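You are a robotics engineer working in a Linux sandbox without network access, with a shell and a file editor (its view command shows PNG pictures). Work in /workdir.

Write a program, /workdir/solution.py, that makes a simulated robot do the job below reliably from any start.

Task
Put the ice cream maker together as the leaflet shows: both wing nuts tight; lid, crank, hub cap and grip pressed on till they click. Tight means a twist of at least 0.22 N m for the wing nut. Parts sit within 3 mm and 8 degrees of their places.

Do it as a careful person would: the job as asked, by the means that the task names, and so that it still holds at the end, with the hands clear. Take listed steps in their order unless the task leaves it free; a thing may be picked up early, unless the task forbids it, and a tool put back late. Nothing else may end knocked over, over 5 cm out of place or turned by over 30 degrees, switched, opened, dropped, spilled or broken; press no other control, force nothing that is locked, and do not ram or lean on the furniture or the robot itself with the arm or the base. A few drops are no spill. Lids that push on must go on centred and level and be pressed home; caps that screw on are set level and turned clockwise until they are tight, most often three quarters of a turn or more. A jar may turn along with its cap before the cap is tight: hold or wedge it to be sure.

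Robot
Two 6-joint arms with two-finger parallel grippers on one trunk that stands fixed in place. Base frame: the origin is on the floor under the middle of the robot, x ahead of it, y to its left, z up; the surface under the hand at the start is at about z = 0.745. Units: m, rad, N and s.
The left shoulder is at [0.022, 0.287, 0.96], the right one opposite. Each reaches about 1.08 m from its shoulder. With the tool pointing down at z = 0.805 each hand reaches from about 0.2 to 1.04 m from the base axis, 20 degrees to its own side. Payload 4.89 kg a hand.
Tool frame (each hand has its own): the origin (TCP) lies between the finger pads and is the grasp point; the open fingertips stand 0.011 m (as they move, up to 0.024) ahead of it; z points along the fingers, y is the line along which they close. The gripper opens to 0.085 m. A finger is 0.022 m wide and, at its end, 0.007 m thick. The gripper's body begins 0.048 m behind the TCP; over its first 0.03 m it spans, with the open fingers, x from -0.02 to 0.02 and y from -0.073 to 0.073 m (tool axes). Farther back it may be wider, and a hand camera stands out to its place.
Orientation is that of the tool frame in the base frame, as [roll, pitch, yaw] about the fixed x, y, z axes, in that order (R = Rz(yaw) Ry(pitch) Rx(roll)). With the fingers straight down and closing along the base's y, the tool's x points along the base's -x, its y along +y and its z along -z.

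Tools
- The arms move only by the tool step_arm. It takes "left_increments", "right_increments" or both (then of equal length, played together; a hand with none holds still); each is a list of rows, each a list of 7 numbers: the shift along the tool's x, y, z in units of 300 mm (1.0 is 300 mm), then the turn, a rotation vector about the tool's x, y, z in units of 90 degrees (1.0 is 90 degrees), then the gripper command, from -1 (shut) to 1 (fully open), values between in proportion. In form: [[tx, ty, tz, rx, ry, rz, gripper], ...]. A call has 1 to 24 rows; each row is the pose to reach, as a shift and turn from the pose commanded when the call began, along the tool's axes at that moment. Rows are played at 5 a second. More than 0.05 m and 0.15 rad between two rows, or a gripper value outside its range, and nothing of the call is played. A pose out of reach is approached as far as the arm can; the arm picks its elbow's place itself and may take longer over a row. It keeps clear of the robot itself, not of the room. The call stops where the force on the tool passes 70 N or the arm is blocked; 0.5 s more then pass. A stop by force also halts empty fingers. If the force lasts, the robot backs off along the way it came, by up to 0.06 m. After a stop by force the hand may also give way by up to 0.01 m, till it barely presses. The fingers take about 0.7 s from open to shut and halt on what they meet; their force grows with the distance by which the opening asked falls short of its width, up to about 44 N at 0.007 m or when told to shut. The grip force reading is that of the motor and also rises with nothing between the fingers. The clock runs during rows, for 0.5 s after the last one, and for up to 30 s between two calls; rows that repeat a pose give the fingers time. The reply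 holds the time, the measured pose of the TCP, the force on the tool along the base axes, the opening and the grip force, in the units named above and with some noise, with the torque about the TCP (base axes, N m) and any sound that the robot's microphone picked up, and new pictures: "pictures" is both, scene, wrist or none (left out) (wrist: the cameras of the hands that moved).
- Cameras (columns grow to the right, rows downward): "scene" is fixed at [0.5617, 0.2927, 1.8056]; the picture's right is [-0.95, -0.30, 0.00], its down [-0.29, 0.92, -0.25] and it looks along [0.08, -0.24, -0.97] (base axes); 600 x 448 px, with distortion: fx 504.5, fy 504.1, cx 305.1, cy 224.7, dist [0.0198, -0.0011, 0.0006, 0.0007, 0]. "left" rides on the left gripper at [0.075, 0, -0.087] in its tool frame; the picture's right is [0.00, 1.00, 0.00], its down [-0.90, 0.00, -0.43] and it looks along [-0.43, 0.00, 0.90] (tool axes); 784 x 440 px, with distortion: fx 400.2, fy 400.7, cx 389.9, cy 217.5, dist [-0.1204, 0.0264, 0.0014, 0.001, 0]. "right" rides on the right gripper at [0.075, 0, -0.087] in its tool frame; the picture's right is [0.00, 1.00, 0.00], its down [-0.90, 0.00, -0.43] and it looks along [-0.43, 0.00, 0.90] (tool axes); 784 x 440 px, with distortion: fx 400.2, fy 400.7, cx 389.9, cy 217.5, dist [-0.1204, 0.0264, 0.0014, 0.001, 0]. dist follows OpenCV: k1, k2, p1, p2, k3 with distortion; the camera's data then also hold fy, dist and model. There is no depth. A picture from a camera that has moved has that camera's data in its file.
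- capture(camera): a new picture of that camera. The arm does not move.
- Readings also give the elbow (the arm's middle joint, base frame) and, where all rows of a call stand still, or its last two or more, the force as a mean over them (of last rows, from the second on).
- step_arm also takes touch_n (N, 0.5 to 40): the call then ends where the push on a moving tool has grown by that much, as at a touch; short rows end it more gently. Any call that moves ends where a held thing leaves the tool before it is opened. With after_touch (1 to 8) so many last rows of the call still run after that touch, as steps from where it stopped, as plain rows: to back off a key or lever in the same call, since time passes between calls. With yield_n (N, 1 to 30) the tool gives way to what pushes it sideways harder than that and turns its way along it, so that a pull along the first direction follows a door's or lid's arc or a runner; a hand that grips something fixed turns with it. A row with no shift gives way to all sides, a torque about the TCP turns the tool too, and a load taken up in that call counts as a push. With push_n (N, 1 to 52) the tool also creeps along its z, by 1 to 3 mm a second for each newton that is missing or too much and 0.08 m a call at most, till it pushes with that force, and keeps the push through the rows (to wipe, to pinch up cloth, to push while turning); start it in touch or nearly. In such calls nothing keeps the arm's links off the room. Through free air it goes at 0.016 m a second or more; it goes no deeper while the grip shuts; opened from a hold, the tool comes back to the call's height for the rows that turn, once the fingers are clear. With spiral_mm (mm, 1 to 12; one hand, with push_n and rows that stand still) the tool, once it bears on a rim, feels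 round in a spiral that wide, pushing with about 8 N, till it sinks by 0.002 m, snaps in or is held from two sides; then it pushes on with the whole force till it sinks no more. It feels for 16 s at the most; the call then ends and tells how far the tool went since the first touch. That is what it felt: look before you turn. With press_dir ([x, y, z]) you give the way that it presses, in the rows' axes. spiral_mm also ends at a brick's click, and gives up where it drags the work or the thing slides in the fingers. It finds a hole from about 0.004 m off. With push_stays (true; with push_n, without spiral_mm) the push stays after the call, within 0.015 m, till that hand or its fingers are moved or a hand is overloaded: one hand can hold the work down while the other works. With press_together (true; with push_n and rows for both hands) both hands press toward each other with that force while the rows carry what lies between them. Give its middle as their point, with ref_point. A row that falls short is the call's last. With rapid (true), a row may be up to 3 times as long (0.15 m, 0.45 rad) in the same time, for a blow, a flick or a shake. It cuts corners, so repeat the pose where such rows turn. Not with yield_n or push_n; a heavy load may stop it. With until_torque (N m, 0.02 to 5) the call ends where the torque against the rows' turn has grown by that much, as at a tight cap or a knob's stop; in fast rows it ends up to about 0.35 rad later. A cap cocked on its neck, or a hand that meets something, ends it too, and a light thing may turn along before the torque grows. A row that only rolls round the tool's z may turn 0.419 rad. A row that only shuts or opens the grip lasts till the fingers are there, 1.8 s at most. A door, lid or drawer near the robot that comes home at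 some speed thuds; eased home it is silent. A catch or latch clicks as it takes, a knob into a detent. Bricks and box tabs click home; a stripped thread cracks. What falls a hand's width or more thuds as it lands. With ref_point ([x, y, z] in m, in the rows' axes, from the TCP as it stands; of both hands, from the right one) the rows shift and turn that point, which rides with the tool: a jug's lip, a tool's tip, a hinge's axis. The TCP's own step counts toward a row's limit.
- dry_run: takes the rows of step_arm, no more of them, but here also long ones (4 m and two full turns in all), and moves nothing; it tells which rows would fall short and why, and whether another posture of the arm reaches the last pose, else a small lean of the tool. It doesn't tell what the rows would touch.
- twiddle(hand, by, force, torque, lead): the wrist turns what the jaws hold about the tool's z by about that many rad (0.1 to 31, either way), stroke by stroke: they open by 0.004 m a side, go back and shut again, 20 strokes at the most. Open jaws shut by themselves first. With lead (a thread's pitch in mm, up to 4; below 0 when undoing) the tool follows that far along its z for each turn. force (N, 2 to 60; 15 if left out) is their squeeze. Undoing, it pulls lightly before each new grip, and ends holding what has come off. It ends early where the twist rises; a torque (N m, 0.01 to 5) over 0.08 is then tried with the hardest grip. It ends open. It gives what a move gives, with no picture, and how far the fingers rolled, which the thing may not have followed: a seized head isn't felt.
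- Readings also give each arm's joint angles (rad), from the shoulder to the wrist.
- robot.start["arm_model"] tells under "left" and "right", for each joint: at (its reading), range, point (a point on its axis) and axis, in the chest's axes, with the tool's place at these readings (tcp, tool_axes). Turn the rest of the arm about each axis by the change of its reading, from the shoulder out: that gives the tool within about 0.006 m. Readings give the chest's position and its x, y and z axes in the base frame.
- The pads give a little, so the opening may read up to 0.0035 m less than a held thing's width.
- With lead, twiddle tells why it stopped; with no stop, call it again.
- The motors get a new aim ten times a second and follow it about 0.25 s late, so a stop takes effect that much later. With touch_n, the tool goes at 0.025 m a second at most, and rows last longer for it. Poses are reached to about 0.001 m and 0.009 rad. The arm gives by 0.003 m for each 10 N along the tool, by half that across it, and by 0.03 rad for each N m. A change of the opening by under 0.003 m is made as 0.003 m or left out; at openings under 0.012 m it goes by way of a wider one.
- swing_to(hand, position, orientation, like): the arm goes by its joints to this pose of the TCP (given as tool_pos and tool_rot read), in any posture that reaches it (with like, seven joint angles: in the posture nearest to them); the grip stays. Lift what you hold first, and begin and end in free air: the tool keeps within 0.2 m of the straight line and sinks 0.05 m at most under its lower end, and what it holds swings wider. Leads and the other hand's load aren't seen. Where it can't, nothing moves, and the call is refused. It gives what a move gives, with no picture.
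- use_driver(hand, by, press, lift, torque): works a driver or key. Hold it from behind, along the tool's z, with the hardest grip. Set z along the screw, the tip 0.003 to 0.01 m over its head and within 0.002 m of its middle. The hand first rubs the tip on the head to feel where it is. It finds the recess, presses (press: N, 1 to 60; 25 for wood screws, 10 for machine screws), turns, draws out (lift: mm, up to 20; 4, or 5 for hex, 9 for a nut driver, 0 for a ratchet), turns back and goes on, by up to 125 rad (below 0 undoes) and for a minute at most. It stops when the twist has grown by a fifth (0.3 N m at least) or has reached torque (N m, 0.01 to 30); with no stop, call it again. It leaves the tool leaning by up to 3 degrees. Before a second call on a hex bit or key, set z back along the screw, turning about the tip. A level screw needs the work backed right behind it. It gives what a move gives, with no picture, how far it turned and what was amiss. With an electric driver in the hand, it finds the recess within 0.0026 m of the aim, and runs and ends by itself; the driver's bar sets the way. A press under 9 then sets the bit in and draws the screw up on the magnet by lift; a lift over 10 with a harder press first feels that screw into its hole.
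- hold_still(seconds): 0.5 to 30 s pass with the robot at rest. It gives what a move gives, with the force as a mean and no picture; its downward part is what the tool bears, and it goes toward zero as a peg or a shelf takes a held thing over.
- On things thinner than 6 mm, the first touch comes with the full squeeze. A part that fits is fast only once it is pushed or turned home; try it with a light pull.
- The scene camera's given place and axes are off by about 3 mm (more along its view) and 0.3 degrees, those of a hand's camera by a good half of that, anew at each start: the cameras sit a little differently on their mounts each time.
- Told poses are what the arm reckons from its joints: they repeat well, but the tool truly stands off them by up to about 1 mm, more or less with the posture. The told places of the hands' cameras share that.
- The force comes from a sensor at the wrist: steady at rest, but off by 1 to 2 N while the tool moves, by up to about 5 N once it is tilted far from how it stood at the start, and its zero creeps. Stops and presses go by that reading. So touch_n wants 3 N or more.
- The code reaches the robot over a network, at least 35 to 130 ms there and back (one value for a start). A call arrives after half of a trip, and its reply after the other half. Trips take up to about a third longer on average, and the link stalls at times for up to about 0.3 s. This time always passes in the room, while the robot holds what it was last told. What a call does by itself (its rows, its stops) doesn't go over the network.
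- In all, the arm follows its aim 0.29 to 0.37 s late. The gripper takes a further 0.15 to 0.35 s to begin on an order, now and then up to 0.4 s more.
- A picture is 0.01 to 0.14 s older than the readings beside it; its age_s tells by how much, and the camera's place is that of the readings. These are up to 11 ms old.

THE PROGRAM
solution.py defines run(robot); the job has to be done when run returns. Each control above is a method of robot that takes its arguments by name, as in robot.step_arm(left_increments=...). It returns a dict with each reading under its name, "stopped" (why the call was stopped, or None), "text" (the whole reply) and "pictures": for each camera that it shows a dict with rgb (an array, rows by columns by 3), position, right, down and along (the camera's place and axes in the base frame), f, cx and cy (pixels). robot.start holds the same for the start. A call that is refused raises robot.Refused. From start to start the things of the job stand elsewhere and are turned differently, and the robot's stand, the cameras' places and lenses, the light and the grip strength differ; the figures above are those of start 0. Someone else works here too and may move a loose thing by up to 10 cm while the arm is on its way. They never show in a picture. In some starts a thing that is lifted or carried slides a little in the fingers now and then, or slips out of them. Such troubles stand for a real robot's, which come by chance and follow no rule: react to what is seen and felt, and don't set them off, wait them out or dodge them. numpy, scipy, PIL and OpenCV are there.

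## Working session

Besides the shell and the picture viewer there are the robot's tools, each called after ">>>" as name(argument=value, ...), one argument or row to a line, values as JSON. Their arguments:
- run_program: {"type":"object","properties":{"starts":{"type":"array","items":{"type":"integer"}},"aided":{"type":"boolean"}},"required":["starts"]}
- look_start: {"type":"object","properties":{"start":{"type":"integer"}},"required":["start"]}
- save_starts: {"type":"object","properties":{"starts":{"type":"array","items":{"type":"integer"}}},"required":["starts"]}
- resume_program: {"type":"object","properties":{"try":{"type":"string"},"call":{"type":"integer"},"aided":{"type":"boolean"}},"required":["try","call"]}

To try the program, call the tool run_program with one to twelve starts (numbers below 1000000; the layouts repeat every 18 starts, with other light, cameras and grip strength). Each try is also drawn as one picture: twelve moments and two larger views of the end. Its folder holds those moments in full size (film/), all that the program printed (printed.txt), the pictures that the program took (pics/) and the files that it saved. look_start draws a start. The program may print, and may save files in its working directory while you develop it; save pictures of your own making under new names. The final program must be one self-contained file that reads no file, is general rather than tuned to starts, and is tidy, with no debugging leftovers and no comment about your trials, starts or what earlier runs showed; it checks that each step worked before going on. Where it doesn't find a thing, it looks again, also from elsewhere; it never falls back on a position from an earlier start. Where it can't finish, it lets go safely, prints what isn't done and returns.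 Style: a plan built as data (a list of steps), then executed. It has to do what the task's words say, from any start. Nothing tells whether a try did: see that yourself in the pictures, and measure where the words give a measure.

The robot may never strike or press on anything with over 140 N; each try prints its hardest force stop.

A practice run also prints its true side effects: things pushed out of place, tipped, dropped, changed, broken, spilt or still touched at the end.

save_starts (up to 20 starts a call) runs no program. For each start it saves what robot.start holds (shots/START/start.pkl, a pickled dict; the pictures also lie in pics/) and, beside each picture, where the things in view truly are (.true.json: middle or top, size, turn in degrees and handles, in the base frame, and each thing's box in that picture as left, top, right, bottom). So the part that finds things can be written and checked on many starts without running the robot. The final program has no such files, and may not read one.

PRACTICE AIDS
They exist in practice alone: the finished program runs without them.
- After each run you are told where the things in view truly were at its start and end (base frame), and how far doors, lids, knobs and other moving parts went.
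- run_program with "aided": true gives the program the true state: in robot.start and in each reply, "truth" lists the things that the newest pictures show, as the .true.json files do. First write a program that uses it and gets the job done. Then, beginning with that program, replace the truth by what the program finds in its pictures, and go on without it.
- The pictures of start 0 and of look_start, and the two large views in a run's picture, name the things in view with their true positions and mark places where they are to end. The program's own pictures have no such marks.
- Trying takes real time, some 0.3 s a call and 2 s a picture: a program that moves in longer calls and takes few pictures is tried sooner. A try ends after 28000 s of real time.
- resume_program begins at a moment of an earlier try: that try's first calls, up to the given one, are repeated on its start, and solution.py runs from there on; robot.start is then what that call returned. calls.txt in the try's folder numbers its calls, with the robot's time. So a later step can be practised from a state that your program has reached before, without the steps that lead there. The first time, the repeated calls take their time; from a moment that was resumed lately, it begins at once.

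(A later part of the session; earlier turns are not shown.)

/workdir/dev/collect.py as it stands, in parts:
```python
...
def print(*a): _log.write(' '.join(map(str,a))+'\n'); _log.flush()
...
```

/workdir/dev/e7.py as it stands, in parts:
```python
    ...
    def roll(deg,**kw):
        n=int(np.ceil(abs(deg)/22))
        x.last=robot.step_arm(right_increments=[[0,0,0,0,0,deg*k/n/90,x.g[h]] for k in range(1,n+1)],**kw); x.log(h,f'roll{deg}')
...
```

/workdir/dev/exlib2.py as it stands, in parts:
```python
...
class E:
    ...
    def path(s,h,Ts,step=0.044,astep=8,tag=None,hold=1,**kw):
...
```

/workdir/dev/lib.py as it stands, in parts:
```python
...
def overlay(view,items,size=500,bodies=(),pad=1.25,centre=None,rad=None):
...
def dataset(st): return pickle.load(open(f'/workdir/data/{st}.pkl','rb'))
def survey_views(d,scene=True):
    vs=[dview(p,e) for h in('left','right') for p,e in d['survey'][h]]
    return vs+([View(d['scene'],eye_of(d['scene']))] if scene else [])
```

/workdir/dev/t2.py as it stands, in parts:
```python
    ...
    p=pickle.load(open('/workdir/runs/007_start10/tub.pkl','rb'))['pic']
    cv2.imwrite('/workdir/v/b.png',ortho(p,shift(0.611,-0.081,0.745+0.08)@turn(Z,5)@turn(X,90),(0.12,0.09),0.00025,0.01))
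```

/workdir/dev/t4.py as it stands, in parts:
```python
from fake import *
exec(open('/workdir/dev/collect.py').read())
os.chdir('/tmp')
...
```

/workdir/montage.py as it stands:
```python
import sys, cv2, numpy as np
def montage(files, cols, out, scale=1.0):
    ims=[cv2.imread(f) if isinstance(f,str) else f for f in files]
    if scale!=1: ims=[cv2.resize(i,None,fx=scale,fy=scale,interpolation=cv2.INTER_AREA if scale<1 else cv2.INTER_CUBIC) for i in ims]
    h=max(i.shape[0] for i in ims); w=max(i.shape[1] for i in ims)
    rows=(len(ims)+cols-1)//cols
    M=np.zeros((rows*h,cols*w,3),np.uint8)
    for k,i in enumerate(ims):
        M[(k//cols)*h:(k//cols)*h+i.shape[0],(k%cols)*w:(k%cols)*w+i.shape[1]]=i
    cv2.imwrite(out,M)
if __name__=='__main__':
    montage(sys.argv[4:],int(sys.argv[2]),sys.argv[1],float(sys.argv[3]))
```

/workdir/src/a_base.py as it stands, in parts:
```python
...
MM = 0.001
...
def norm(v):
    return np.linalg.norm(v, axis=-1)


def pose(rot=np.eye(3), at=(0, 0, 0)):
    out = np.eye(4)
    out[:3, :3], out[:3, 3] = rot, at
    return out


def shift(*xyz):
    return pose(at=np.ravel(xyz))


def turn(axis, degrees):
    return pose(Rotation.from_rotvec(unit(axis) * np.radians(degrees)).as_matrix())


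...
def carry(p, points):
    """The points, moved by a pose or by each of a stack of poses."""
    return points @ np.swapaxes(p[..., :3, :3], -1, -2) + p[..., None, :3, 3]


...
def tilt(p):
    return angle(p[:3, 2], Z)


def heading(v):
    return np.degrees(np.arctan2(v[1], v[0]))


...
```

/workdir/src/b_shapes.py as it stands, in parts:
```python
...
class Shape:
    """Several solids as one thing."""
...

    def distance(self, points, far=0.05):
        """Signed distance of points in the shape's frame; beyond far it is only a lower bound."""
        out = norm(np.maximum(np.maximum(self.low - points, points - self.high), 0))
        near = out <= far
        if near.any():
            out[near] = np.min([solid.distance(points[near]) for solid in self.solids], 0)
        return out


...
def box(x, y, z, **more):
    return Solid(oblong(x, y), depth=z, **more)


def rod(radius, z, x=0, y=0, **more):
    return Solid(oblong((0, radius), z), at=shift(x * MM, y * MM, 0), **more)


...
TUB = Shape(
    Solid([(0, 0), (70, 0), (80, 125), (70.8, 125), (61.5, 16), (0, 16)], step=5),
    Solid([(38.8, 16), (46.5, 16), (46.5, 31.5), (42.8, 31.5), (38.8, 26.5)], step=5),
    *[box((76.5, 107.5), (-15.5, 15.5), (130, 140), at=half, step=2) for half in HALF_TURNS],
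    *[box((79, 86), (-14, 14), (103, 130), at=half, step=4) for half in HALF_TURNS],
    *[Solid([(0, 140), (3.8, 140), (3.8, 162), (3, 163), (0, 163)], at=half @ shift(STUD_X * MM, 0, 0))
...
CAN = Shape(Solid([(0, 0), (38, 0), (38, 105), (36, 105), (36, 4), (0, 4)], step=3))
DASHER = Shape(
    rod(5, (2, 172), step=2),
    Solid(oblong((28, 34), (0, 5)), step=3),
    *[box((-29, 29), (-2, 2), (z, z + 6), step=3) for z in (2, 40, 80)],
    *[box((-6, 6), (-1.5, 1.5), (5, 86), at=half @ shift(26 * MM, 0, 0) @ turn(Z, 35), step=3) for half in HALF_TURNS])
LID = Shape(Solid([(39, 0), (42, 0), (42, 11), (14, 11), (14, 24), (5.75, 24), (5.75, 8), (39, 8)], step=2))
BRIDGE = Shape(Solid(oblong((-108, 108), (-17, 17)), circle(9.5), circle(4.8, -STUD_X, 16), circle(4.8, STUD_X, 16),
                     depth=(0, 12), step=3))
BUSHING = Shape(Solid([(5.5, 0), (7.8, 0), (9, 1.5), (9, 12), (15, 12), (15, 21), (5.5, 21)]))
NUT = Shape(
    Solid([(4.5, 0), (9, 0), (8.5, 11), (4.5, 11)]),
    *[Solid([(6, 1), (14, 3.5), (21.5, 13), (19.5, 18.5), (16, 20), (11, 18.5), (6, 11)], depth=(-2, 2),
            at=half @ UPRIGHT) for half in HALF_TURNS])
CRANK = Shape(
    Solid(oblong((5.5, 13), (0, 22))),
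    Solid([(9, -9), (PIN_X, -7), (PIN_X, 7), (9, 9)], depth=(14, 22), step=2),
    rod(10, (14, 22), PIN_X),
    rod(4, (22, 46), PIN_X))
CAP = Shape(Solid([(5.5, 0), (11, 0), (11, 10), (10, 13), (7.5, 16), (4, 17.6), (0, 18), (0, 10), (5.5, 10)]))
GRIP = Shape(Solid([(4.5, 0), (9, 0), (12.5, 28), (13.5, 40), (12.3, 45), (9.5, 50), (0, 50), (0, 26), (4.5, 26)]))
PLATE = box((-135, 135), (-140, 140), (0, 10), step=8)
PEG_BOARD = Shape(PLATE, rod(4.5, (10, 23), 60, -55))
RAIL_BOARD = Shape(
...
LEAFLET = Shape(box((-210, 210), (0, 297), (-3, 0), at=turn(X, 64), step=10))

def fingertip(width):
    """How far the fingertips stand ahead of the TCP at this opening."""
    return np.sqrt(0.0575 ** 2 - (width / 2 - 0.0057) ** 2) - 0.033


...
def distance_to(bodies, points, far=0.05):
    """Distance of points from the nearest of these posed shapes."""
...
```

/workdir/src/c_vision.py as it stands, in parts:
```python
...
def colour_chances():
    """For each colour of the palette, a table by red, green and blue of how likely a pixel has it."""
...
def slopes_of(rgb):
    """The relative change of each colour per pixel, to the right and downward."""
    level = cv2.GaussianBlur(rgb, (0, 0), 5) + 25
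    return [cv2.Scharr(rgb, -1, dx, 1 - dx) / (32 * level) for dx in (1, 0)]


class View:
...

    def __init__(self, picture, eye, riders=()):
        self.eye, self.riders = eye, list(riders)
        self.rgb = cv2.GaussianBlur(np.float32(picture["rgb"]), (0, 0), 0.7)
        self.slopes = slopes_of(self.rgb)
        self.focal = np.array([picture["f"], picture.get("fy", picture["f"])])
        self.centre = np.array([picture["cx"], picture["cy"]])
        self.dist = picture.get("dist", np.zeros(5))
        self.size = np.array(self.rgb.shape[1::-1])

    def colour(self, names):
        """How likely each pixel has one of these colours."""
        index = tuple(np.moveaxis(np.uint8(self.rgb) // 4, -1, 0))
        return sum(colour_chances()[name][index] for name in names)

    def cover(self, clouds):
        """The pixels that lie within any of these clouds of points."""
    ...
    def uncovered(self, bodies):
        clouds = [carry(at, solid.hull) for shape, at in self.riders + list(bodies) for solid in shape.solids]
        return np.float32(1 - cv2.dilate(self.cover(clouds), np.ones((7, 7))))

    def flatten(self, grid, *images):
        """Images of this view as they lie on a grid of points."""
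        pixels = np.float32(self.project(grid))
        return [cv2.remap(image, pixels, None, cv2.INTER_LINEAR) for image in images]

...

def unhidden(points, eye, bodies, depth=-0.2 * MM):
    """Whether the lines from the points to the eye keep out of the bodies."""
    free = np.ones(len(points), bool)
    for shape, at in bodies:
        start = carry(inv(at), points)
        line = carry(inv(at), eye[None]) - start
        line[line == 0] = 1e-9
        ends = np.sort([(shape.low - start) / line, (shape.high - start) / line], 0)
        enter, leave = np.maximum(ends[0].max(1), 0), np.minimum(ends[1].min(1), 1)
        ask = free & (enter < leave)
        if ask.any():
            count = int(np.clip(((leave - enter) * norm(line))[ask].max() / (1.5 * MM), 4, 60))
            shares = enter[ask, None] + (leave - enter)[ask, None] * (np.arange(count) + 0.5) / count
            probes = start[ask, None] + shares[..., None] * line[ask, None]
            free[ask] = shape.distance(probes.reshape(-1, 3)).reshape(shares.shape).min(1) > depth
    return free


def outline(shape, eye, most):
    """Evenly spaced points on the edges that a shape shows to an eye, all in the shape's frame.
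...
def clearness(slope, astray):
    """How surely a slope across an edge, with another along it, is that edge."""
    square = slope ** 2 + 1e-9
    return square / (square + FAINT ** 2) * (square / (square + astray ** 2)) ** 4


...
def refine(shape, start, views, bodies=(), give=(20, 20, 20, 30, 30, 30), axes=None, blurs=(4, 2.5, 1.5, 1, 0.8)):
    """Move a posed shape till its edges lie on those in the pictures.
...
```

View /workdir/v/a.png

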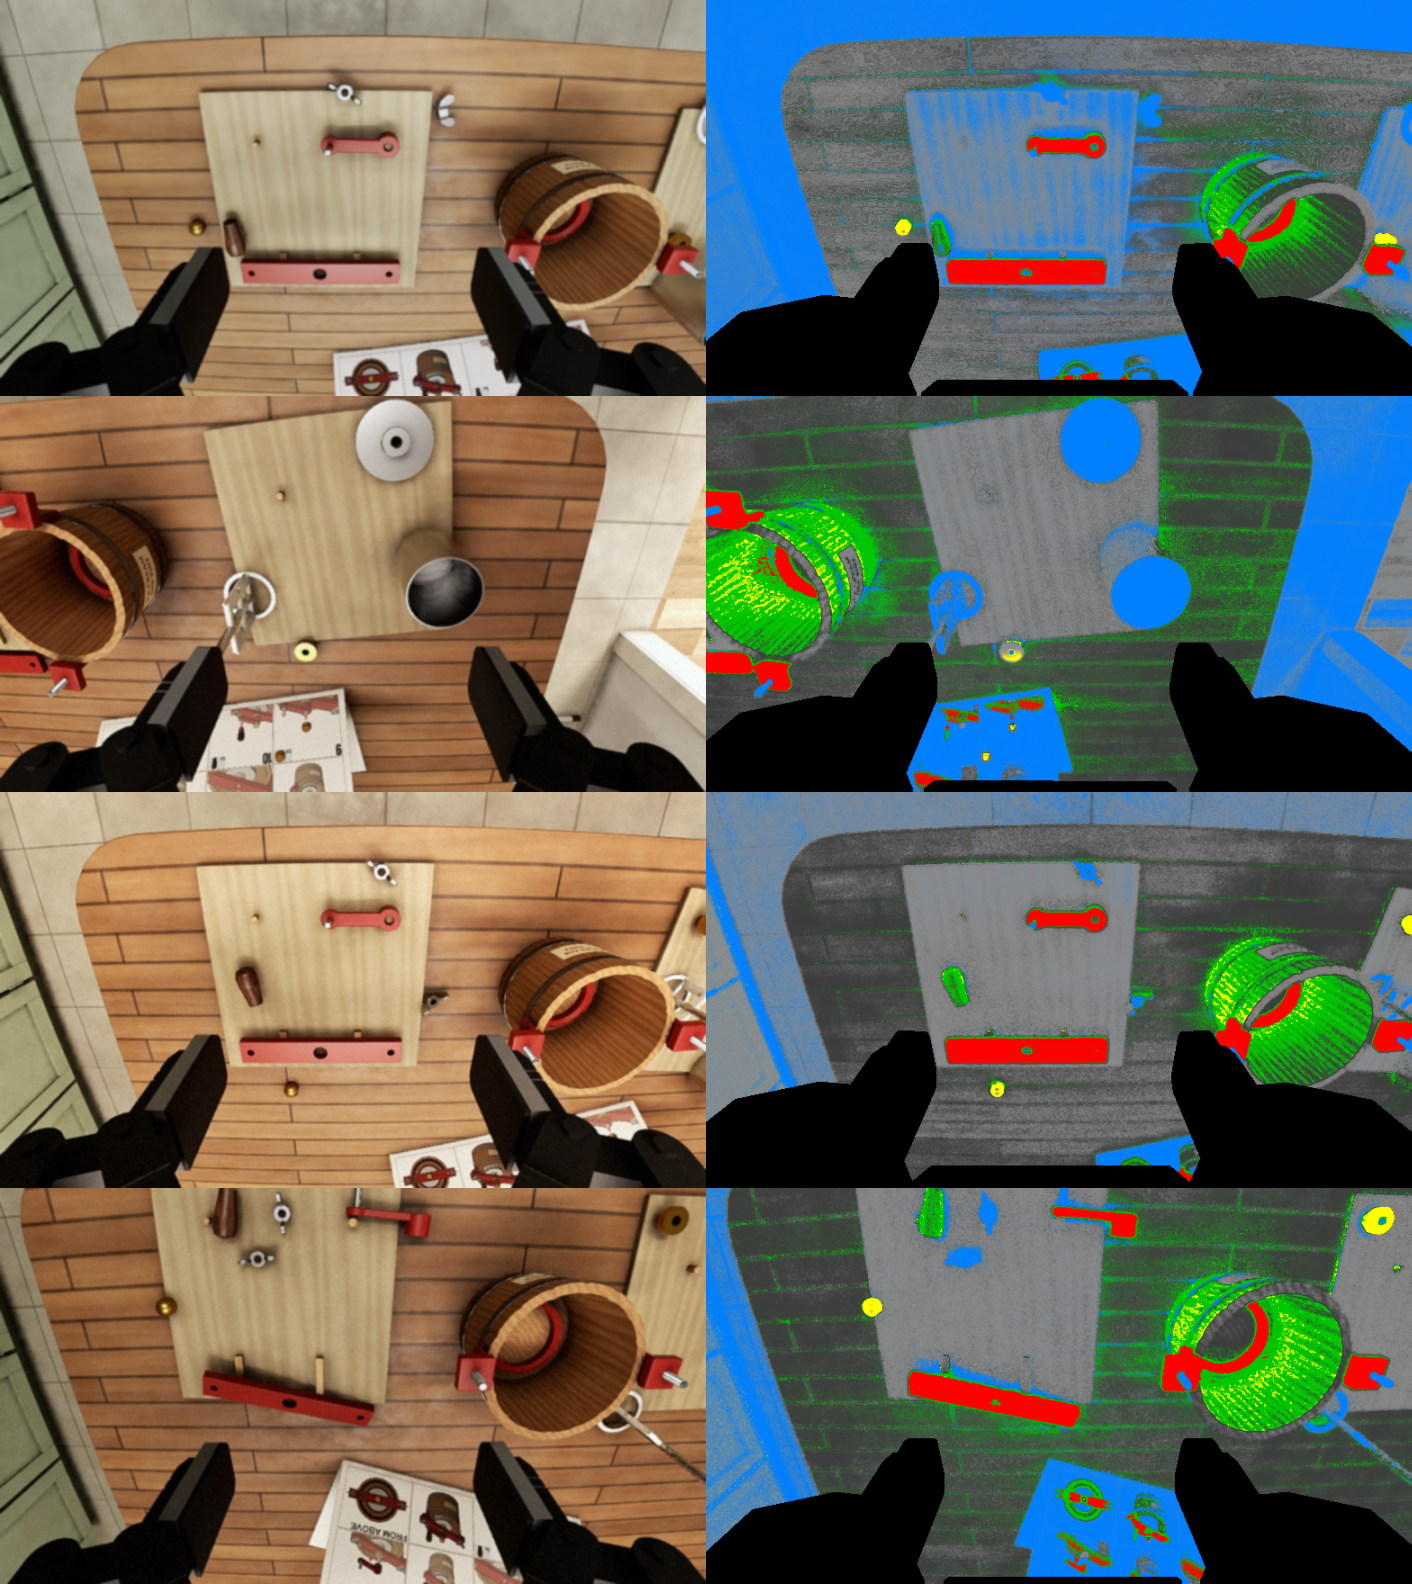

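```bash
cd /workdir; cat > /tmp/p.py <<'E'
import sys; sys.path.insert(0,'/workdir/dev')
from lib import *
def grid(a,half,cell,z):
    u=np.arange(-half,half,cell)+cell/2; g=np.stack([*np.meshgrid(u,-u),np.full((len(u),len(u)),z)],-1); return carry(a,g.reshape(-1,3)).reshape(g.shape)
acc={}
ims2=[]
for st in range(18,36):
    d=dataset(st); vs=survey_views(d)
    for k,t in d['truth'].items():
        if 'board' in k:
            a=shift(*t['centre'][:2],0.745)@turn(Z,t['yaw'])
            a=refine(Shape(PLATE),a,vs[:6],give=(3,3,1,.1,.1,1)).pose
            for z in (0.010,0.018,0.023,0.028):
              for v in vs[:6]:
                im,m=v.flatten(grid(a,0.15,0.0006,z),v.rgb,v.uncovered([]))
                if m.mean()>0.4:
                    im=im/np.median(im[m>0.9],0)*150; im[m<0.99]=np.nan; acc.setdefault((k,z),[]).append(np.float16(im))
        if 'leaflet' in k and st in(22,26,27,35,31,20):
            a=shift(*t['centre'][:2],0.745)@turn(Z,t['yaw'])@shift(0,-0.0965,0)
            ims2.append(overlay(vs[6],[(LEAFLET,a)],500,pad=1.3))
ims=[]
for (k,z),l in sorted(acc.items()):
    if (k[0]=='f' and z in(0.018,0.028)) or (k[0]=='s' and z==0.023): continue
    im=np.uint8(np.clip((np.nan_to_num(np.nanmedian(np.float32(l),0))-150)*2.5+150,0,255))[:,:,::-1].copy()
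    for g in range(-140,141,20):
        p=int(250+g/0.6); cv2.line(im,(p,0),(p,6),(0,0,255)); cv2.line(im,(0,p),(6,p),(0,0,255)); cv2.putText(im,str(g),(p-10,18),0,0.3,(0,0,255)); cv2.putText(im,str(-g),(8,p+3),0,0.3,(0,0,255))
    cv2.putText(im,k[:6]+str(z),(200,480),0,0.6,(255,0,0)); ims.append(im)
montage(ims,3,'/workdir/v/a.png'); montage(ims2,3,'/workdir/v/b.png',0.8)
E
python /tmp/p.py 2>&1 | tail -3
```

```text
(no output)
```

View /workdir/v/a.png

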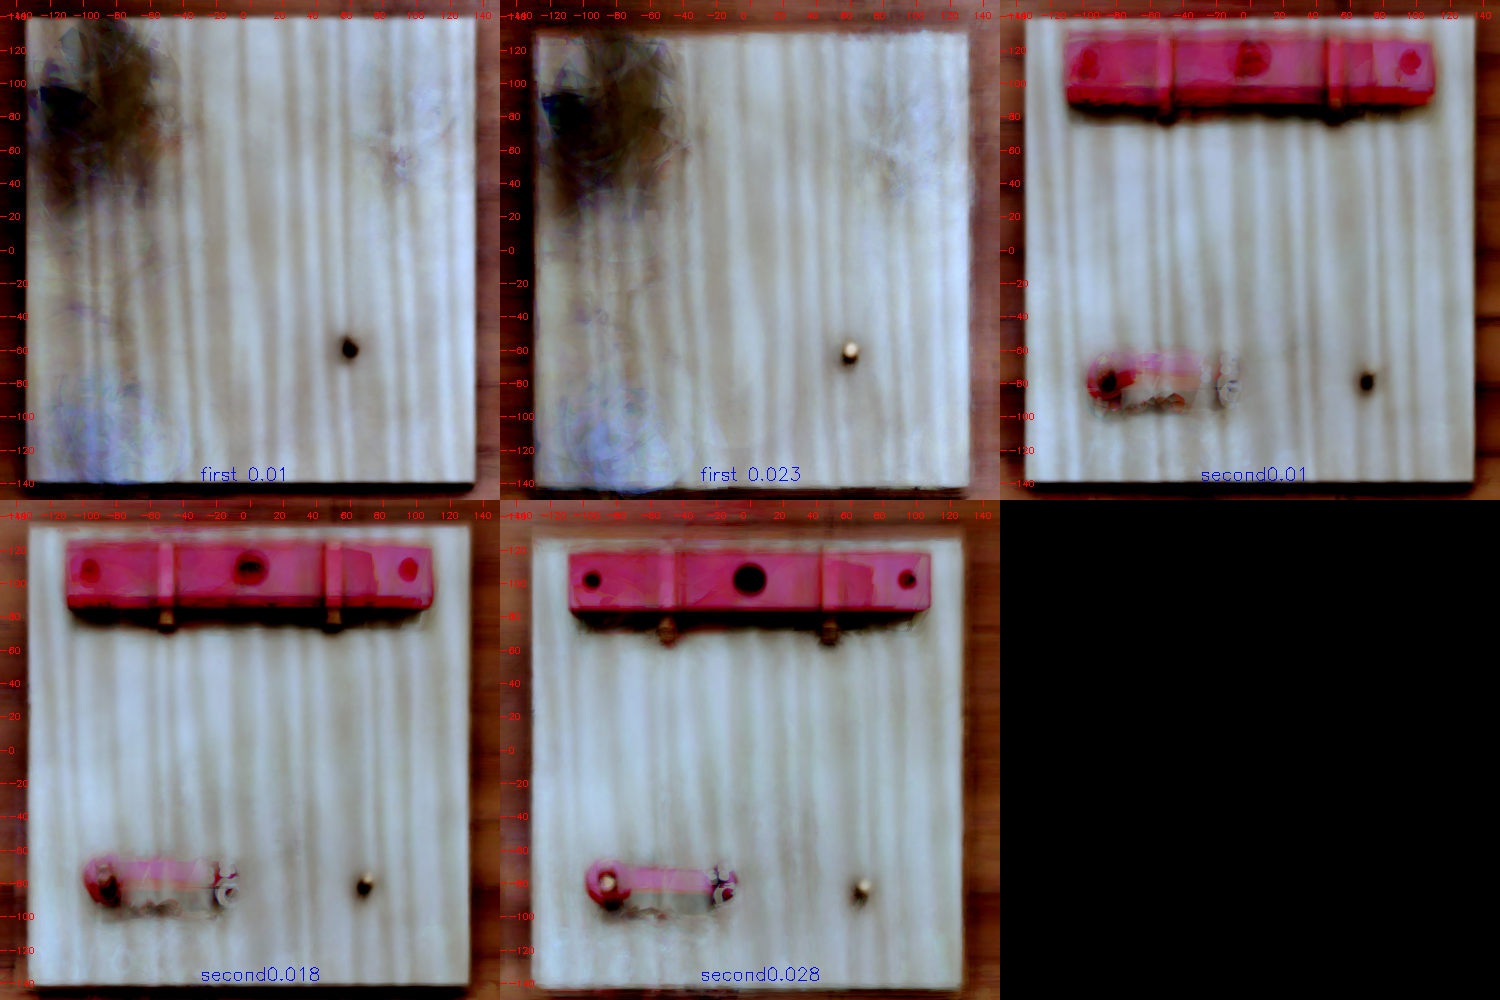

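View /workdir/v/b.png

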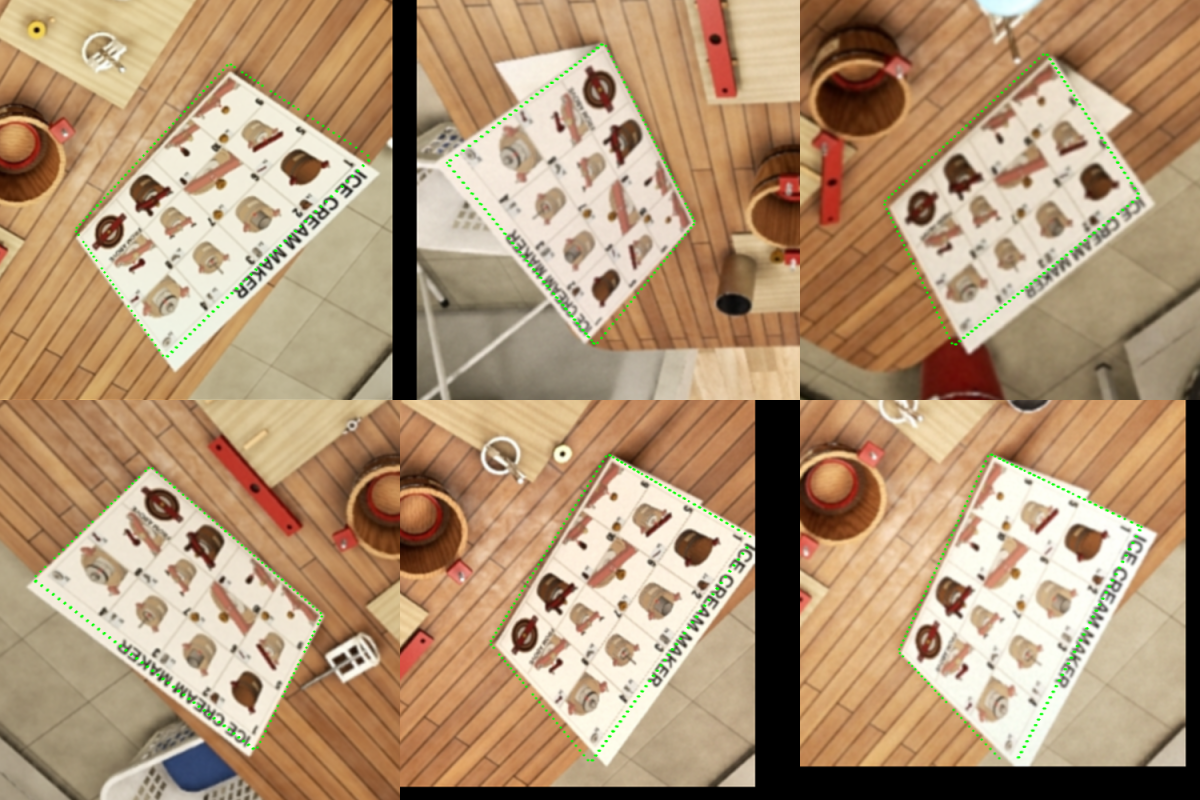

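```bash
cd /workdir; python - <<'E'
s=open('src/b_shapes.py').read()
a=s.index('PEG_BOARD ='); b=s.index('\n\ndef fingertip')
s=s[:a]+'''PEG_BOARD = Shape(PLATE, rod(4.2, (10, 23), 60, -60))
RAIL_BOARD = Shape(
    PLATE, rod(4.2, (10, 28), -85, -80), rod(3.5, (10, 24), 70, -80),
    *[box((x - 4, x + 4), (75, 125), (10, 18), step=3) for x in (-50, 50)])
LEAFLET = Shape(box((-210, 210), (0, 322), (-3, 0), at=shift(0, -0.094, 0.002) @ turn(X, 54.5), step=10))
'''+s[b:]
s=s.replace('''    def distance(self, points, far=0.05):
        """Signed''','''    def distance(self, points, far=0.05):
        """Signed''')
open('src/b_shapes.py','w').write(s)
s=open('src/c_vision.py').read()
s=s.replace('''    def __init__(self, picture, eye, riders=()):
        self.eye, self.riders = eye, list(riders)''','''    def __init__(self, picture, eye, riders=(), vivid=1.0):
        self.eye, self.riders, self.vivid = eye, list(riders), vivid''')
s=s.replace('''        index = tuple(np.moveaxis(np.uint8(self.rgb) // 4, -1, 0))
        return sum(colour_chances()[name][index] for name in names)
''','''        tones = np.log(self.rgb + 8)
        tones += (self.vivid - 1) * (tones - tones.mean(2, keepdims=True))
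        index = tuple(np.moveaxis(np.uint8(np.clip(np.exp(tones) - 8, 0, 255)) // 4, -1, 0))
        return sum(colour_chances()[name] for name in names)[index]
''')
s=s.replace('''def unhidden(''','''def balance(views):
    """Set the colours of one camera's views as vivid as the palette's, going by the table's wood."""
    tones = np.log(np.vstack([view.rgb[::4, ::4].reshape(-1, 3) for view in views]) + 8)
    warmth, light = tones[:, 0] - tones[:, 2], tones.mean(1)
    wood = (tones[:, 0] - tones[:, 1] > 0.25) & (np.abs(light - 4.75) < 0.4)
    for view in views:
        view.vivid = float(np.clip(np.median((0.84 - 0.3 * (light - 4.75))[wood] / warmth[wood]), 0.7, 1.4))


def unhidden(''')
open('src/c_vision.py','w').write(s)
E
cat > src/d_search.py <<'E'


# ---------------------------------------------------------------- finding things

TABLE, BOARD = 0.745, 0.755
SIGHTS = np.array([[np.sqrt(1 - z * z) * np.cos(2.4 * k), np.sqrt(1 - z * z) * np.sin(2.4 * k), z]
                   for k, z in enumerate(np.linspace(-0.995, 0.995, 160))])


@dataclass(eq=False)
class Thing:
    name: str
    shape: Shape
    colours: tuple
    alike: int  # at how many turns about its z it looks the same; 0 if it is round
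    loose: bool = True  # it may lie any way up
    pose: np.ndarray = None  # None while its place isn't known
    fitted: bool = False  # it sits in the ice cream maker

    @property
    def middle(self):
        return carry(self.pose, self.shape.middle[None])[0]

    def attitudes(self):
        """Turns that sample all the ways in which it can lie."""
        step = 18 if self.loose else 6
        spins = np.arange(0, 360 / self.alike, step) if self.alike else [0]
        angles = [(yaw, lean, spin) for lean in range(0, 181 if self.loose else 1, step) for spin in spins
                  for yaw in np.linspace(0, 360, 1 + int(360 / step * np.sin(np.radians(lean))), endpoint=False)]
        return Rotation.from_euler("ZYZ", angles, degrees=True).as_matrix()


@functools.lru_cache(maxsize=None)
def sketch(shape, sight, count=56):
    """A shape's outline from one of the SIGHTS: points about its middle, the edges' runs, their lengths."""
    points, across, _, lengths = outline(shape, shape.middle + (0.3 + shape.radius) * SIGHTS[sight], 3 * count)
    picks = np.linspace(0, len(points) - 1, count).astype(int)
    return np.float32(np.c_[points - shape.middle, np.cross(across, SIGHTS[sight]), lengths * len(points) / count][picks])


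def level_grid(low, high, cell, height):
    x, y = np.meshgrid(np.arange(low[0], high[0], cell), np.arange(low[1], high[1], cell))
    return np.stack([x, y, np.full_like(x, height)], -1)


class Patch:
    """What a view shows round a point, laid on a level grid: the edges of a thing's colour, by direction."""

    WAYS = 12

    def __init__(self, view, thing, centre, tint, free):
        self.shape, self.eye = thing.shape, np.float32(view.eye[:3, 3])
        self.cell = np.clip(self.shape.radius / 30, 0.7 * MM, 2 * MM + self.shape.radius / 150)
        half = 1.7 * self.shape.radius + 0.012
        self.corner = np.float32(centre - (half, half, 0))
        grid = level_grid(centre - half, centre + half, self.cell, centre[2])
        spacing = self.cell * view.focal[0] / norm(centre - self.eye)
        soft = cv2.GaussianBlur(view.rgb, (0, 0), max(0.3, 0.45 * spacing))
        rgb, tint, free = view.flatten(grid, soft, tint, free)
        self.in_sight = free[len(free) // 3:-len(free) // 3, len(free) // 3:-len(free) // 3].mean()
        gx, gy = slopes_of(rgb)
        xx, yy, xy = np.sum(gx * gx, 2), np.sum(gy * gy, 2), np.sum(gx * gy, 2)
        slope, way = np.sqrt(xx + yy), np.arctan2(2 * xy, xx - yy) / 2
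        cells = np.float32(np.indices(slope.shape)[::-1].transpose(1, 2, 0))
        step = np.stack([np.cos(way), np.sin(way)], -1)
        ridge = np.all([slope >= cv2.remap(slope, cells + k * step, None, cv2.INTER_LINEAR) for k in (-1, 1)], 0)
        tint = cv2.dilate(cv2.blur(tint, (3, 3)), np.ones((5, 5)))
        edges = ridge * clearness(slope, 0) * (0.15 + 0.85 * tint) * (free > 0.9)
        off = (way[None] * self.WAYS / np.pi - np.arange(self.WAYS)[:, None, None]) % self.WAYS
        self.off, self.edges, self.free = np.minimum(off, self.WAYS - off), edges, free > 0.9

    def spread(self, blur):
        """Set how far (m) from an edge a point still counts."""
        cells = max(blur / self.cell, 0.8)
        out = np.float32(self.edges * np.exp(-0.5 * (self.off / (0.7 + cells / 6)) ** 2))
        for axis in (1, 2):
            out = functools.reduce(np.maximum, (np.roll(out, k, axis) * np.float32(np.exp(-0.5 * (k / cells) ** 2))
                                                for k in range(-int(2 * cells + 1), int(2 * cells + 2))))
        self.gain = np.where(self.free, out - 0.25, 0).astype(np.float32)
        self.gain[:, [0, -1]] = self.gain[:, :, [0, -1]] = 0

    def score(self, turns, middles, offsets=((0, 0),)):
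        """How well the shape's edges are borne out, for each pose and each level offset."""
        turns, middles = np.float32(turns), np.float32(middles)
        sights, index = np.unique(np.argmax(((self.eye - middles)[:, None] @ turns)[:, 0] @ SIGHTS.T, 1),
                                  return_inverse=True)
        drawn = np.array([sketch(self.shape, sight) for sight in sights])[index]
        rays = drawn[..., :3] @ turns.transpose(0, 2, 1) + (middles - self.eye)[:, None]
        runs = drawn[..., 3:6] @ turns.transpose(0, 2, 1)
        slant = rays[..., :2] / np.minimum(rays[..., 2:], -1e-3)
        runs = runs[..., :2] - slant * runs[..., 2:]
        ways = np.int32(np.round(np.arctan2(runs[..., 0], -runs[..., 1]) * self.WAYS / np.pi)) % self.WAYS
        cells = np.int32((slant * (self.corner[2] - self.eye[2]) + (self.eye - self.corner)[:2]) / self.cell + 0.5)
        rows, columns = self.free.shape
        return np.stack([np.einsum("ij,ij->i", drawn[..., 6], self.gain[
            ways, np.clip(cells[..., 1] + dy, 0, rows - 1), np.clip(cells[..., 0] + dx, 0, columns - 1)])
            for dx, dy in np.int32(np.round(np.divide(offsets, self.cell)))], 1)


def distinct(thing, turns, middles, scores, count, apart):
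    """The best poses that differ from each other by a share of the thing's size."""
    chosen, scores = [], scores.copy()
    while len(chosen) < count and np.isfinite(scores.max()):
        k = np.argmax(scores)
        chosen.append(k)
        same = norm(middles - middles[k]) / thing.shape.radius + norm(turns[:, :, 2] - turns[k, :, 2]) < apart
        if thing.alike:
            same &= np.abs(turns[:, :, 0] @ turns[k, :, 0]) > np.cos(apart)
        scores[same] = -np.inf
    return turns[chosen], middles[chosen], scores[:0] if not chosen else np.array(chosen)


def guesses(thing, patches, centre, floors, count):
    """The poses near a point that fit the patches best, each with its score."""
    shape, chance = thing.shape, np.random.default_rng(0)
    size = min(shape.radius, 0.1)
    turns = thing.attitudes()
    heights = -((shape.hull - shape.middle) @ turns[:, 2].T).min(0)
    middles = np.vstack([np.c_[np.tile(centre[:2], (len(turns), 1)), floor + heights] for floor in floors])
    turns = np.tile(turns, (len(floors), 1, 1))
    offsets = np.mgrid[-3:4, -3:4].reshape(2, -1).T * (0.15 * shape.radius + MM)
    for patch in patches:
        patch.spread(0.13 * size + MM)
    scores = sum(patch.score(turns, middles, offsets) for patch in patches)
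    middles[:, :2] += offsets[scores.argmax(1)]
    turns, middles, _ = distinct(thing, turns, middles, scores.max(1), 24, 0.4)
    for scale in (1, 0.6, 0.36, 0.2):
        for patch in patches:
            patch.spread(0.1 * size * scale + 0.5 * MM)
        for _ in range(2):
            jolts = chance.normal(size=(len(turns), 40, 6)) * scale * (1, 1, 1, 1, 1, 0.6)
            jolts[:, 0] = 0
            jolts[..., [0, 1, 5]] *= thing.loose
            spins = Rotation.from_rotvec(0.12 * size / shape.radius * jolts[..., :3].reshape(-1, 3)).as_matrix()
            turns = spins @ np.repeat(turns, 40, 0)
            middles = (middles[:, None] + 0.07 * size * jolts[..., 3:]).reshape(-1, 3)
            scores = sum(patch.score(turns, middles)[:, 0] for patch in patches)
            best = np.arange(0, len(scores), 40) + scores.reshape(-1, 40).argmax(1)
            turns, middles, scores = turns[best], middles[best], scores[best]
    turns, middles, chosen = distinct(thing, turns, middles, scores, count, 0.3)
    return [(score, pose(turned, middle) @ shift(-shape.middle))
            for turned, middle, score in zip(turns, middles, scores[chosen] / len(patches))]


class Room:
    """What is known of the table and the things on it."""

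    def __init__(self, things):
        self.things = things
        self.top = None  # the corners of the table top

    def bodies(self, skip=()):
        return [(thing.shape, thing.pose) for thing in self.things if thing.pose is not None and thing not in skip]

    def distance(self, points, skip=(), far=0.05):
        return np.minimum(points[..., 2] - TABLE, distance_to(self.bodies(skip), points, far))

    def find_table(self, views):
        grid = level_grid((0.2, -1.1), (1.6, 1.1), 0.005, TABLE)
        wood, seen = np.sum([view.flatten(grid, view.colour(["table"]) * view.uncovered([]), view.uncovered([]))
                             for view in views], 0)
        wood = cv2.morphologyEx(np.uint8(cv2.blur(wood / (seen + 0.1), (3, 3)) > 0.25), cv2.MORPH_OPEN, np.ones((3, 3)))
        _, labels, stats, _ = cv2.connectedComponentsWithStats(wood)
        points = grid[labels == 1 + np.argmax(stats[1:, cv2.CC_STAT_AREA])]
        self.top = points[ConvexHull(points[:, :2]).vertices]

    def spots(self, thing, views, tints, frees, count):
        """Points over the table where most of the thing's colour is seen."""
        shape = thing.shape
        cell = max(shape.radius / 10, 3 * MM)
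        votes, grids = [], []
        rim = np.vstack([np.linspace(a, b, 8) for a, b in zip(self.top, np.roll(self.top, 1, 0))])
        frees = [free * view.cover([rim]) for view, free in zip(views, frees)]
        tops = np.arange(0.015, shape.high[2] + 0.02, 0.05) if thing.loose else [shape.high[2] * 0.7]
        for height in tops:
            grid = level_grid(self.top.min(0), self.top.max(0), cell, TABLE + height)
            total, weight = 0, 0.3
            for view, tint, free in zip(views, tints, frees):
                laid = np.dstack(view.flatten(grid, cv2.blur(tint * free, (3, 3)), free))
                inner, outer = (cv2.GaussianBlur(laid, (0, 0), k * shape.radius / cell) for k in (0.45, 1.2))
                stands_out = inner[..., 0] / (inner[..., 1] + 0.05) - outer[..., 0] / (outer[..., 1] + 0.05)
                total, weight = total + inner[..., 1] * np.sqrt(np.maximum(stands_out, 0)), weight + inner[..., 1]
            votes.append(total / weight)
            grids.append(grid)
        votes, points, out = np.ravel(votes), np.reshape(grids, (-1, 3)), []
        while len(out) < count and votes.max() > 0.08:
            out.append(points[np.argmax(votes)])
            votes[norm((points - out[-1])[:, :2]) < shape.radius] = 0
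        return out

    def search(self, thing, views, near=None, tries=4):
        """The best fit of a thing in these views, near a point or anywhere on the table."""
        others = [(other.shape, other.pose) for other in self.things
                  if other is not thing and other.pose is not None and "board" not in other.colours]
        tints = [view.colour(thing.colours) for view in views]
        frees = [view.uncovered(others) for view in views]
        floors = (TABLE, BOARD) if thing.loose else (TABLE,)
        found = []
        for spot in [near] if near is not None else self.spots(thing, views, tints, frees, tries):
            centre = np.r_[spot[:2], TABLE + 0.005 + min(thing.shape.middle[2], 0.05)]
            patches = [(Patch(view, thing, centre, tint, free), view) for view, tint, free in zip(views, tints, frees)]
            patches.sort(key=lambda pair: -pair[0].in_sight / norm(pair[0].eye - centre))
            patches = [pair for pair in patches[:4] if pair[0].in_sight > 0.2]
            if patches:
                found += [(score, at, [view for _, view in patches])
                          for score, at in guesses(thing, [patch for patch, _ in patches], centre, floors, 4)]
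        found.sort(key=lambda guess: -guess[0])
        give = (5, 5, 5, 10, 10, 10) if thing.loose else (8, 8, 1, 0.1, 0.1, 5)
        fits = [(score, refine(thing.shape, at, seen_in, self.bodies([thing]), give, blurs=(2.5, 1.5, 1, 0.8)))
                for score, at, seen_in in found[:4] if score > 0.6 * found[0][0]]
        self.debug = fits
        return max(fits, key=lambda pair: pair[0] * pair[1].share)[1] if fits else None
E
cat > dev/s1.py <<'E'
from lib import *
def make():
    return [Thing('ice cream maker leaflet',LEAFLET,('steel',),1,False),Thing('ice cream maker tub',TUB,('walnut','red'),2,False),
     Thing('second ice cream maker parts board',RAIL_BOARD,('board',),1,False),Thing('first ice cream maker parts board',PEG_BOARD,('board',),1,False),
     Thing('freezer bridge',BRIDGE,('red',),2),Thing('cream can',CAN,('steel',),0),Thing('cream can lid',LID,('steel',),0),Thing('dasher',DASHER,('steel',),2),
     Thing('freezer crank',CRANK,('red',),1),Thing('shaft bushing',BUSHING,('brass',),0),Thing('hub cap',CAP,('brass',),0),Thing('crank grip',GRIP,('walnut',),0),
     Thing('wing nut',NUT,('steel',),2),Thing('wing nut 2',NUT,('steel',),2)]
def err(th,fit,T):
    if fit is None: return None,'NONE'
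    c=carry(fit.pose,th.shape.middle[None])[0]
    t=min([t for k,t in T.items() if k[:8]==th.name[:8] and (k==th.name or 'nut' in k)],key=lambda t:norm(c-t['centre']))
    dy=(heading(fit.pose[:3,0])-t['yaw']+180/max(th.alike,1))%(360/max(th.alike,1))-180/max(th.alike,1) if th.alike and t['tilt']<60 else 0
    d=(c-t['centre'])/MM; bad=norm(d)>(12 if not th.loose else 5) or abs(tilt(fit.pose)-t['tilt'])>10 or abs(dy)>10
    return bad,f"d={d.round(1)} tilt={tilt(fit.pose):.0f}/{t['tilt']} dyaw={dy:.0f} share={fit.share:.2f}"
if __name__=='__main__':
  for st in map(int,sys.argv[1:]):
    d=dataset(st); vs=survey_views(d); balance(vs[:3]); balance(vs[3:6]); balance(vs[6:])
    room=Room(make()); t0=time.time(); room.find_table(vs); print(st,'vivid',[round(v.vivid,2) for v in vs[::3]],room.top.min(0),room.top.max(0),round(time.time()-t0,1))
    for th in room.things:
        t=time.time(); fit=room.search(th,vs if 'leaflet' in th.name else vs[:6]); bad,txt=err(th,fit,d['truth'])
        print('  ','BAD' if bad is not False else '   ',th.name[-16:],txt,f'{time.time()-t:.1f}s',[(round(float(s)*1000),round(float(f.share),2)) for s,f in room.debug])
        if fit: th.pose=fit.pose
E
python dev/s1.py 23 22
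```

```text
23 vivid [1.04, 0.99, 1.05] [ 0.51  -0.505  0.745] [1.32  0.705 0.745] 0.4
   BAD am maker leaflet d=[160.9  27.6  -4.6] tilt=0/0 dyaw=-180 share=0.47 1.3s [(173, 0.47), (134, 0.49)]
   BAD  cream maker tub d=[-0.2 -1.   0. ] tilt=0/0 dyaw=-0 share=0.55 1.7s [(226, 0.55), (182, 0.55), (164, 0.44), (145, 0.44)]
   BAD aker parts board d=[-23.7 600.6  -2.6] tilt=0/0 dyaw=180 share=0.57 1.1s [(271, 0.57), (233, 0.63), (174, 0.64)]
   BAD aker parts board d=[ 0.3 -0.3 -2. ] tilt=0/0 dyaw=180 share=0.66 1.1s [(318, 0.66), (274, 0.72), (192, 0.46)]
   BAD freezer bridge d=[-0.8 -1.7 -0.8] tilt=180/0 dyaw=-0 share=0.67 2.0s [(194, 0.67), (184, 0.66), (157, 0.68), (143, 0.67)]
       cream can d=[ 0.5  0.1 -1.7] tilt=0/0 dyaw=0 share=0.49 0.7s [(85, 0.49)]
       cream can lid d=[ 0.3 -0.4 -1.3] tilt=1/0 dyaw=0 share=0.69 0.8s [(136, 0.69)]
   BAD dasher NONE 2.2s []
   BAD freezer crank d=[-0.8 -1.5 -1.2] tilt=4/3 dyaw=0 share=0.57 2.1s [(62, 0.57), (59, 0.56), (46, 0.41), (43, 0.57)]
       shaft bushing d=[-0.2 -1.2 -0.8] tilt=2/0 dyaw=0 share=0.66 0.7s [(44, 0.66), (42, 0.66), (36, 0.59), (31, 0.65)]
   BAD hub cap d=[-0.7 -2.  -8. ] tilt=174/0 dyaw=0 share=0.59 0.6s [(34, 0.59), (32, 0.59), (32, 0.59), (30, 0.59)]
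       crank grip d=[-0.9 -1.  -1.1] tilt=83/86 dyaw=0 share=0.59 1.0s [(33, 0.59), (20, 0.6)]
   BAD wing nut d=[-0.6 -1.5 -0.2] tilt=0/0 dyaw=-0 share=0.48 1.9s [(9, 0.48)]
   BAD wing nut 2 NONE 1.6s []
22 vivid [1.22, 1.32, 1.17] [ 0.565 -0.6    0.745] [1.365 0.6   0.745] 0.1
   BAD am maker leaflet d=[-3.5  3.5  2. ] tilt=0/0 dyaw=-0 share=0.42 1.2s [(132, 0.42), (86, 0.37)]
   BAD  cream maker tub d=[-0.3 -1.8  0.5] tilt=0/0 dyaw=-0 share=0.55 1.2s [(246, 0.55), (160, 0.45), (154, 0.44)]
   BAD aker parts board d=[-0.6 -2.8 -1.9] tilt=0/0 dyaw=-0 share=0.56 1.0s [(200, 0.56), (155, 0.51), (124, 0.62)]
   BAD aker parts board d=[  -8.4 -597.8   -1.6] tilt=0/0 dyaw=179 share=0.62 1.1s [(204, 0.62), (155, 0.58), (129, 0.42)]
   BAD freezer bridge d=[-1.8 -2.5 -0.7] tilt=1/0 dyaw=0 share=0.68 1.7s [(244, 0.68), (227, 0.69), (190, 0.66), (169, 0.68)]
   BAD cream can d=[ 180.3 -144.5    0. ] tilt=115/0 dyaw=0 share=0.69 0.6s [(132, 0.69), (127, 0.69)]
       cream can lid d=[-0.3 -1.5 -2.4] tilt=9/9 dyaw=0 share=0.68 0.7s [(115, 0.68), (105, 0.69)]
   BAD dasher d=[-0.4 -1.5 -1. ] tilt=0/0 dyaw=-0 share=0.57 2.0s [(200, 0.57), (153, 0.48), (128, 0.44), (123, 0.42)]
   BAD freezer crank d=[-1.2 -1.9 -0.6] tilt=2/3 dyaw=-1 share=0.63 2.1s [(60, 0.63), (56, 0.61), (44, 0.47), (42, 0.6)]
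       shaft bushing d=[-0.6 -1.5 -0.5] tilt=1/0 dyaw=0 share=0.68 1.0s [(25, 0.68), (21, 0.69), (20, 0.66), (18, 0.69)]
       hub cap d=[-2.1 -2.1  0.4] tilt=6/0 dyaw=0 share=0.86 0.7s [(32, 0.86), (29, 0.87), (27, 0.85), (25, 0.59)]
       crank grip d=[-2.1 -2.7 -1.4] tilt=90/87 dyaw=0 share=0.64 1.0s [(21, 0.64), (19, 0.64), (18, 0.63), (18, 0.64)]
   BAD wing nut d=[-0.6 -2.  -1.4] tilt=5/0 dyaw=1 share=0.46 1.4s [(28, 0.45), (27, 0.46), (26, 0.43), (25, 0.43)]
       wing nut 2 d=[-0.  -2.1 -0.1] tilt=93/90 dyaw=0 share=0.41 1.5s [(16, 0.26), (15, 0.27), (14, 0.41), (14, 0.29)]
```

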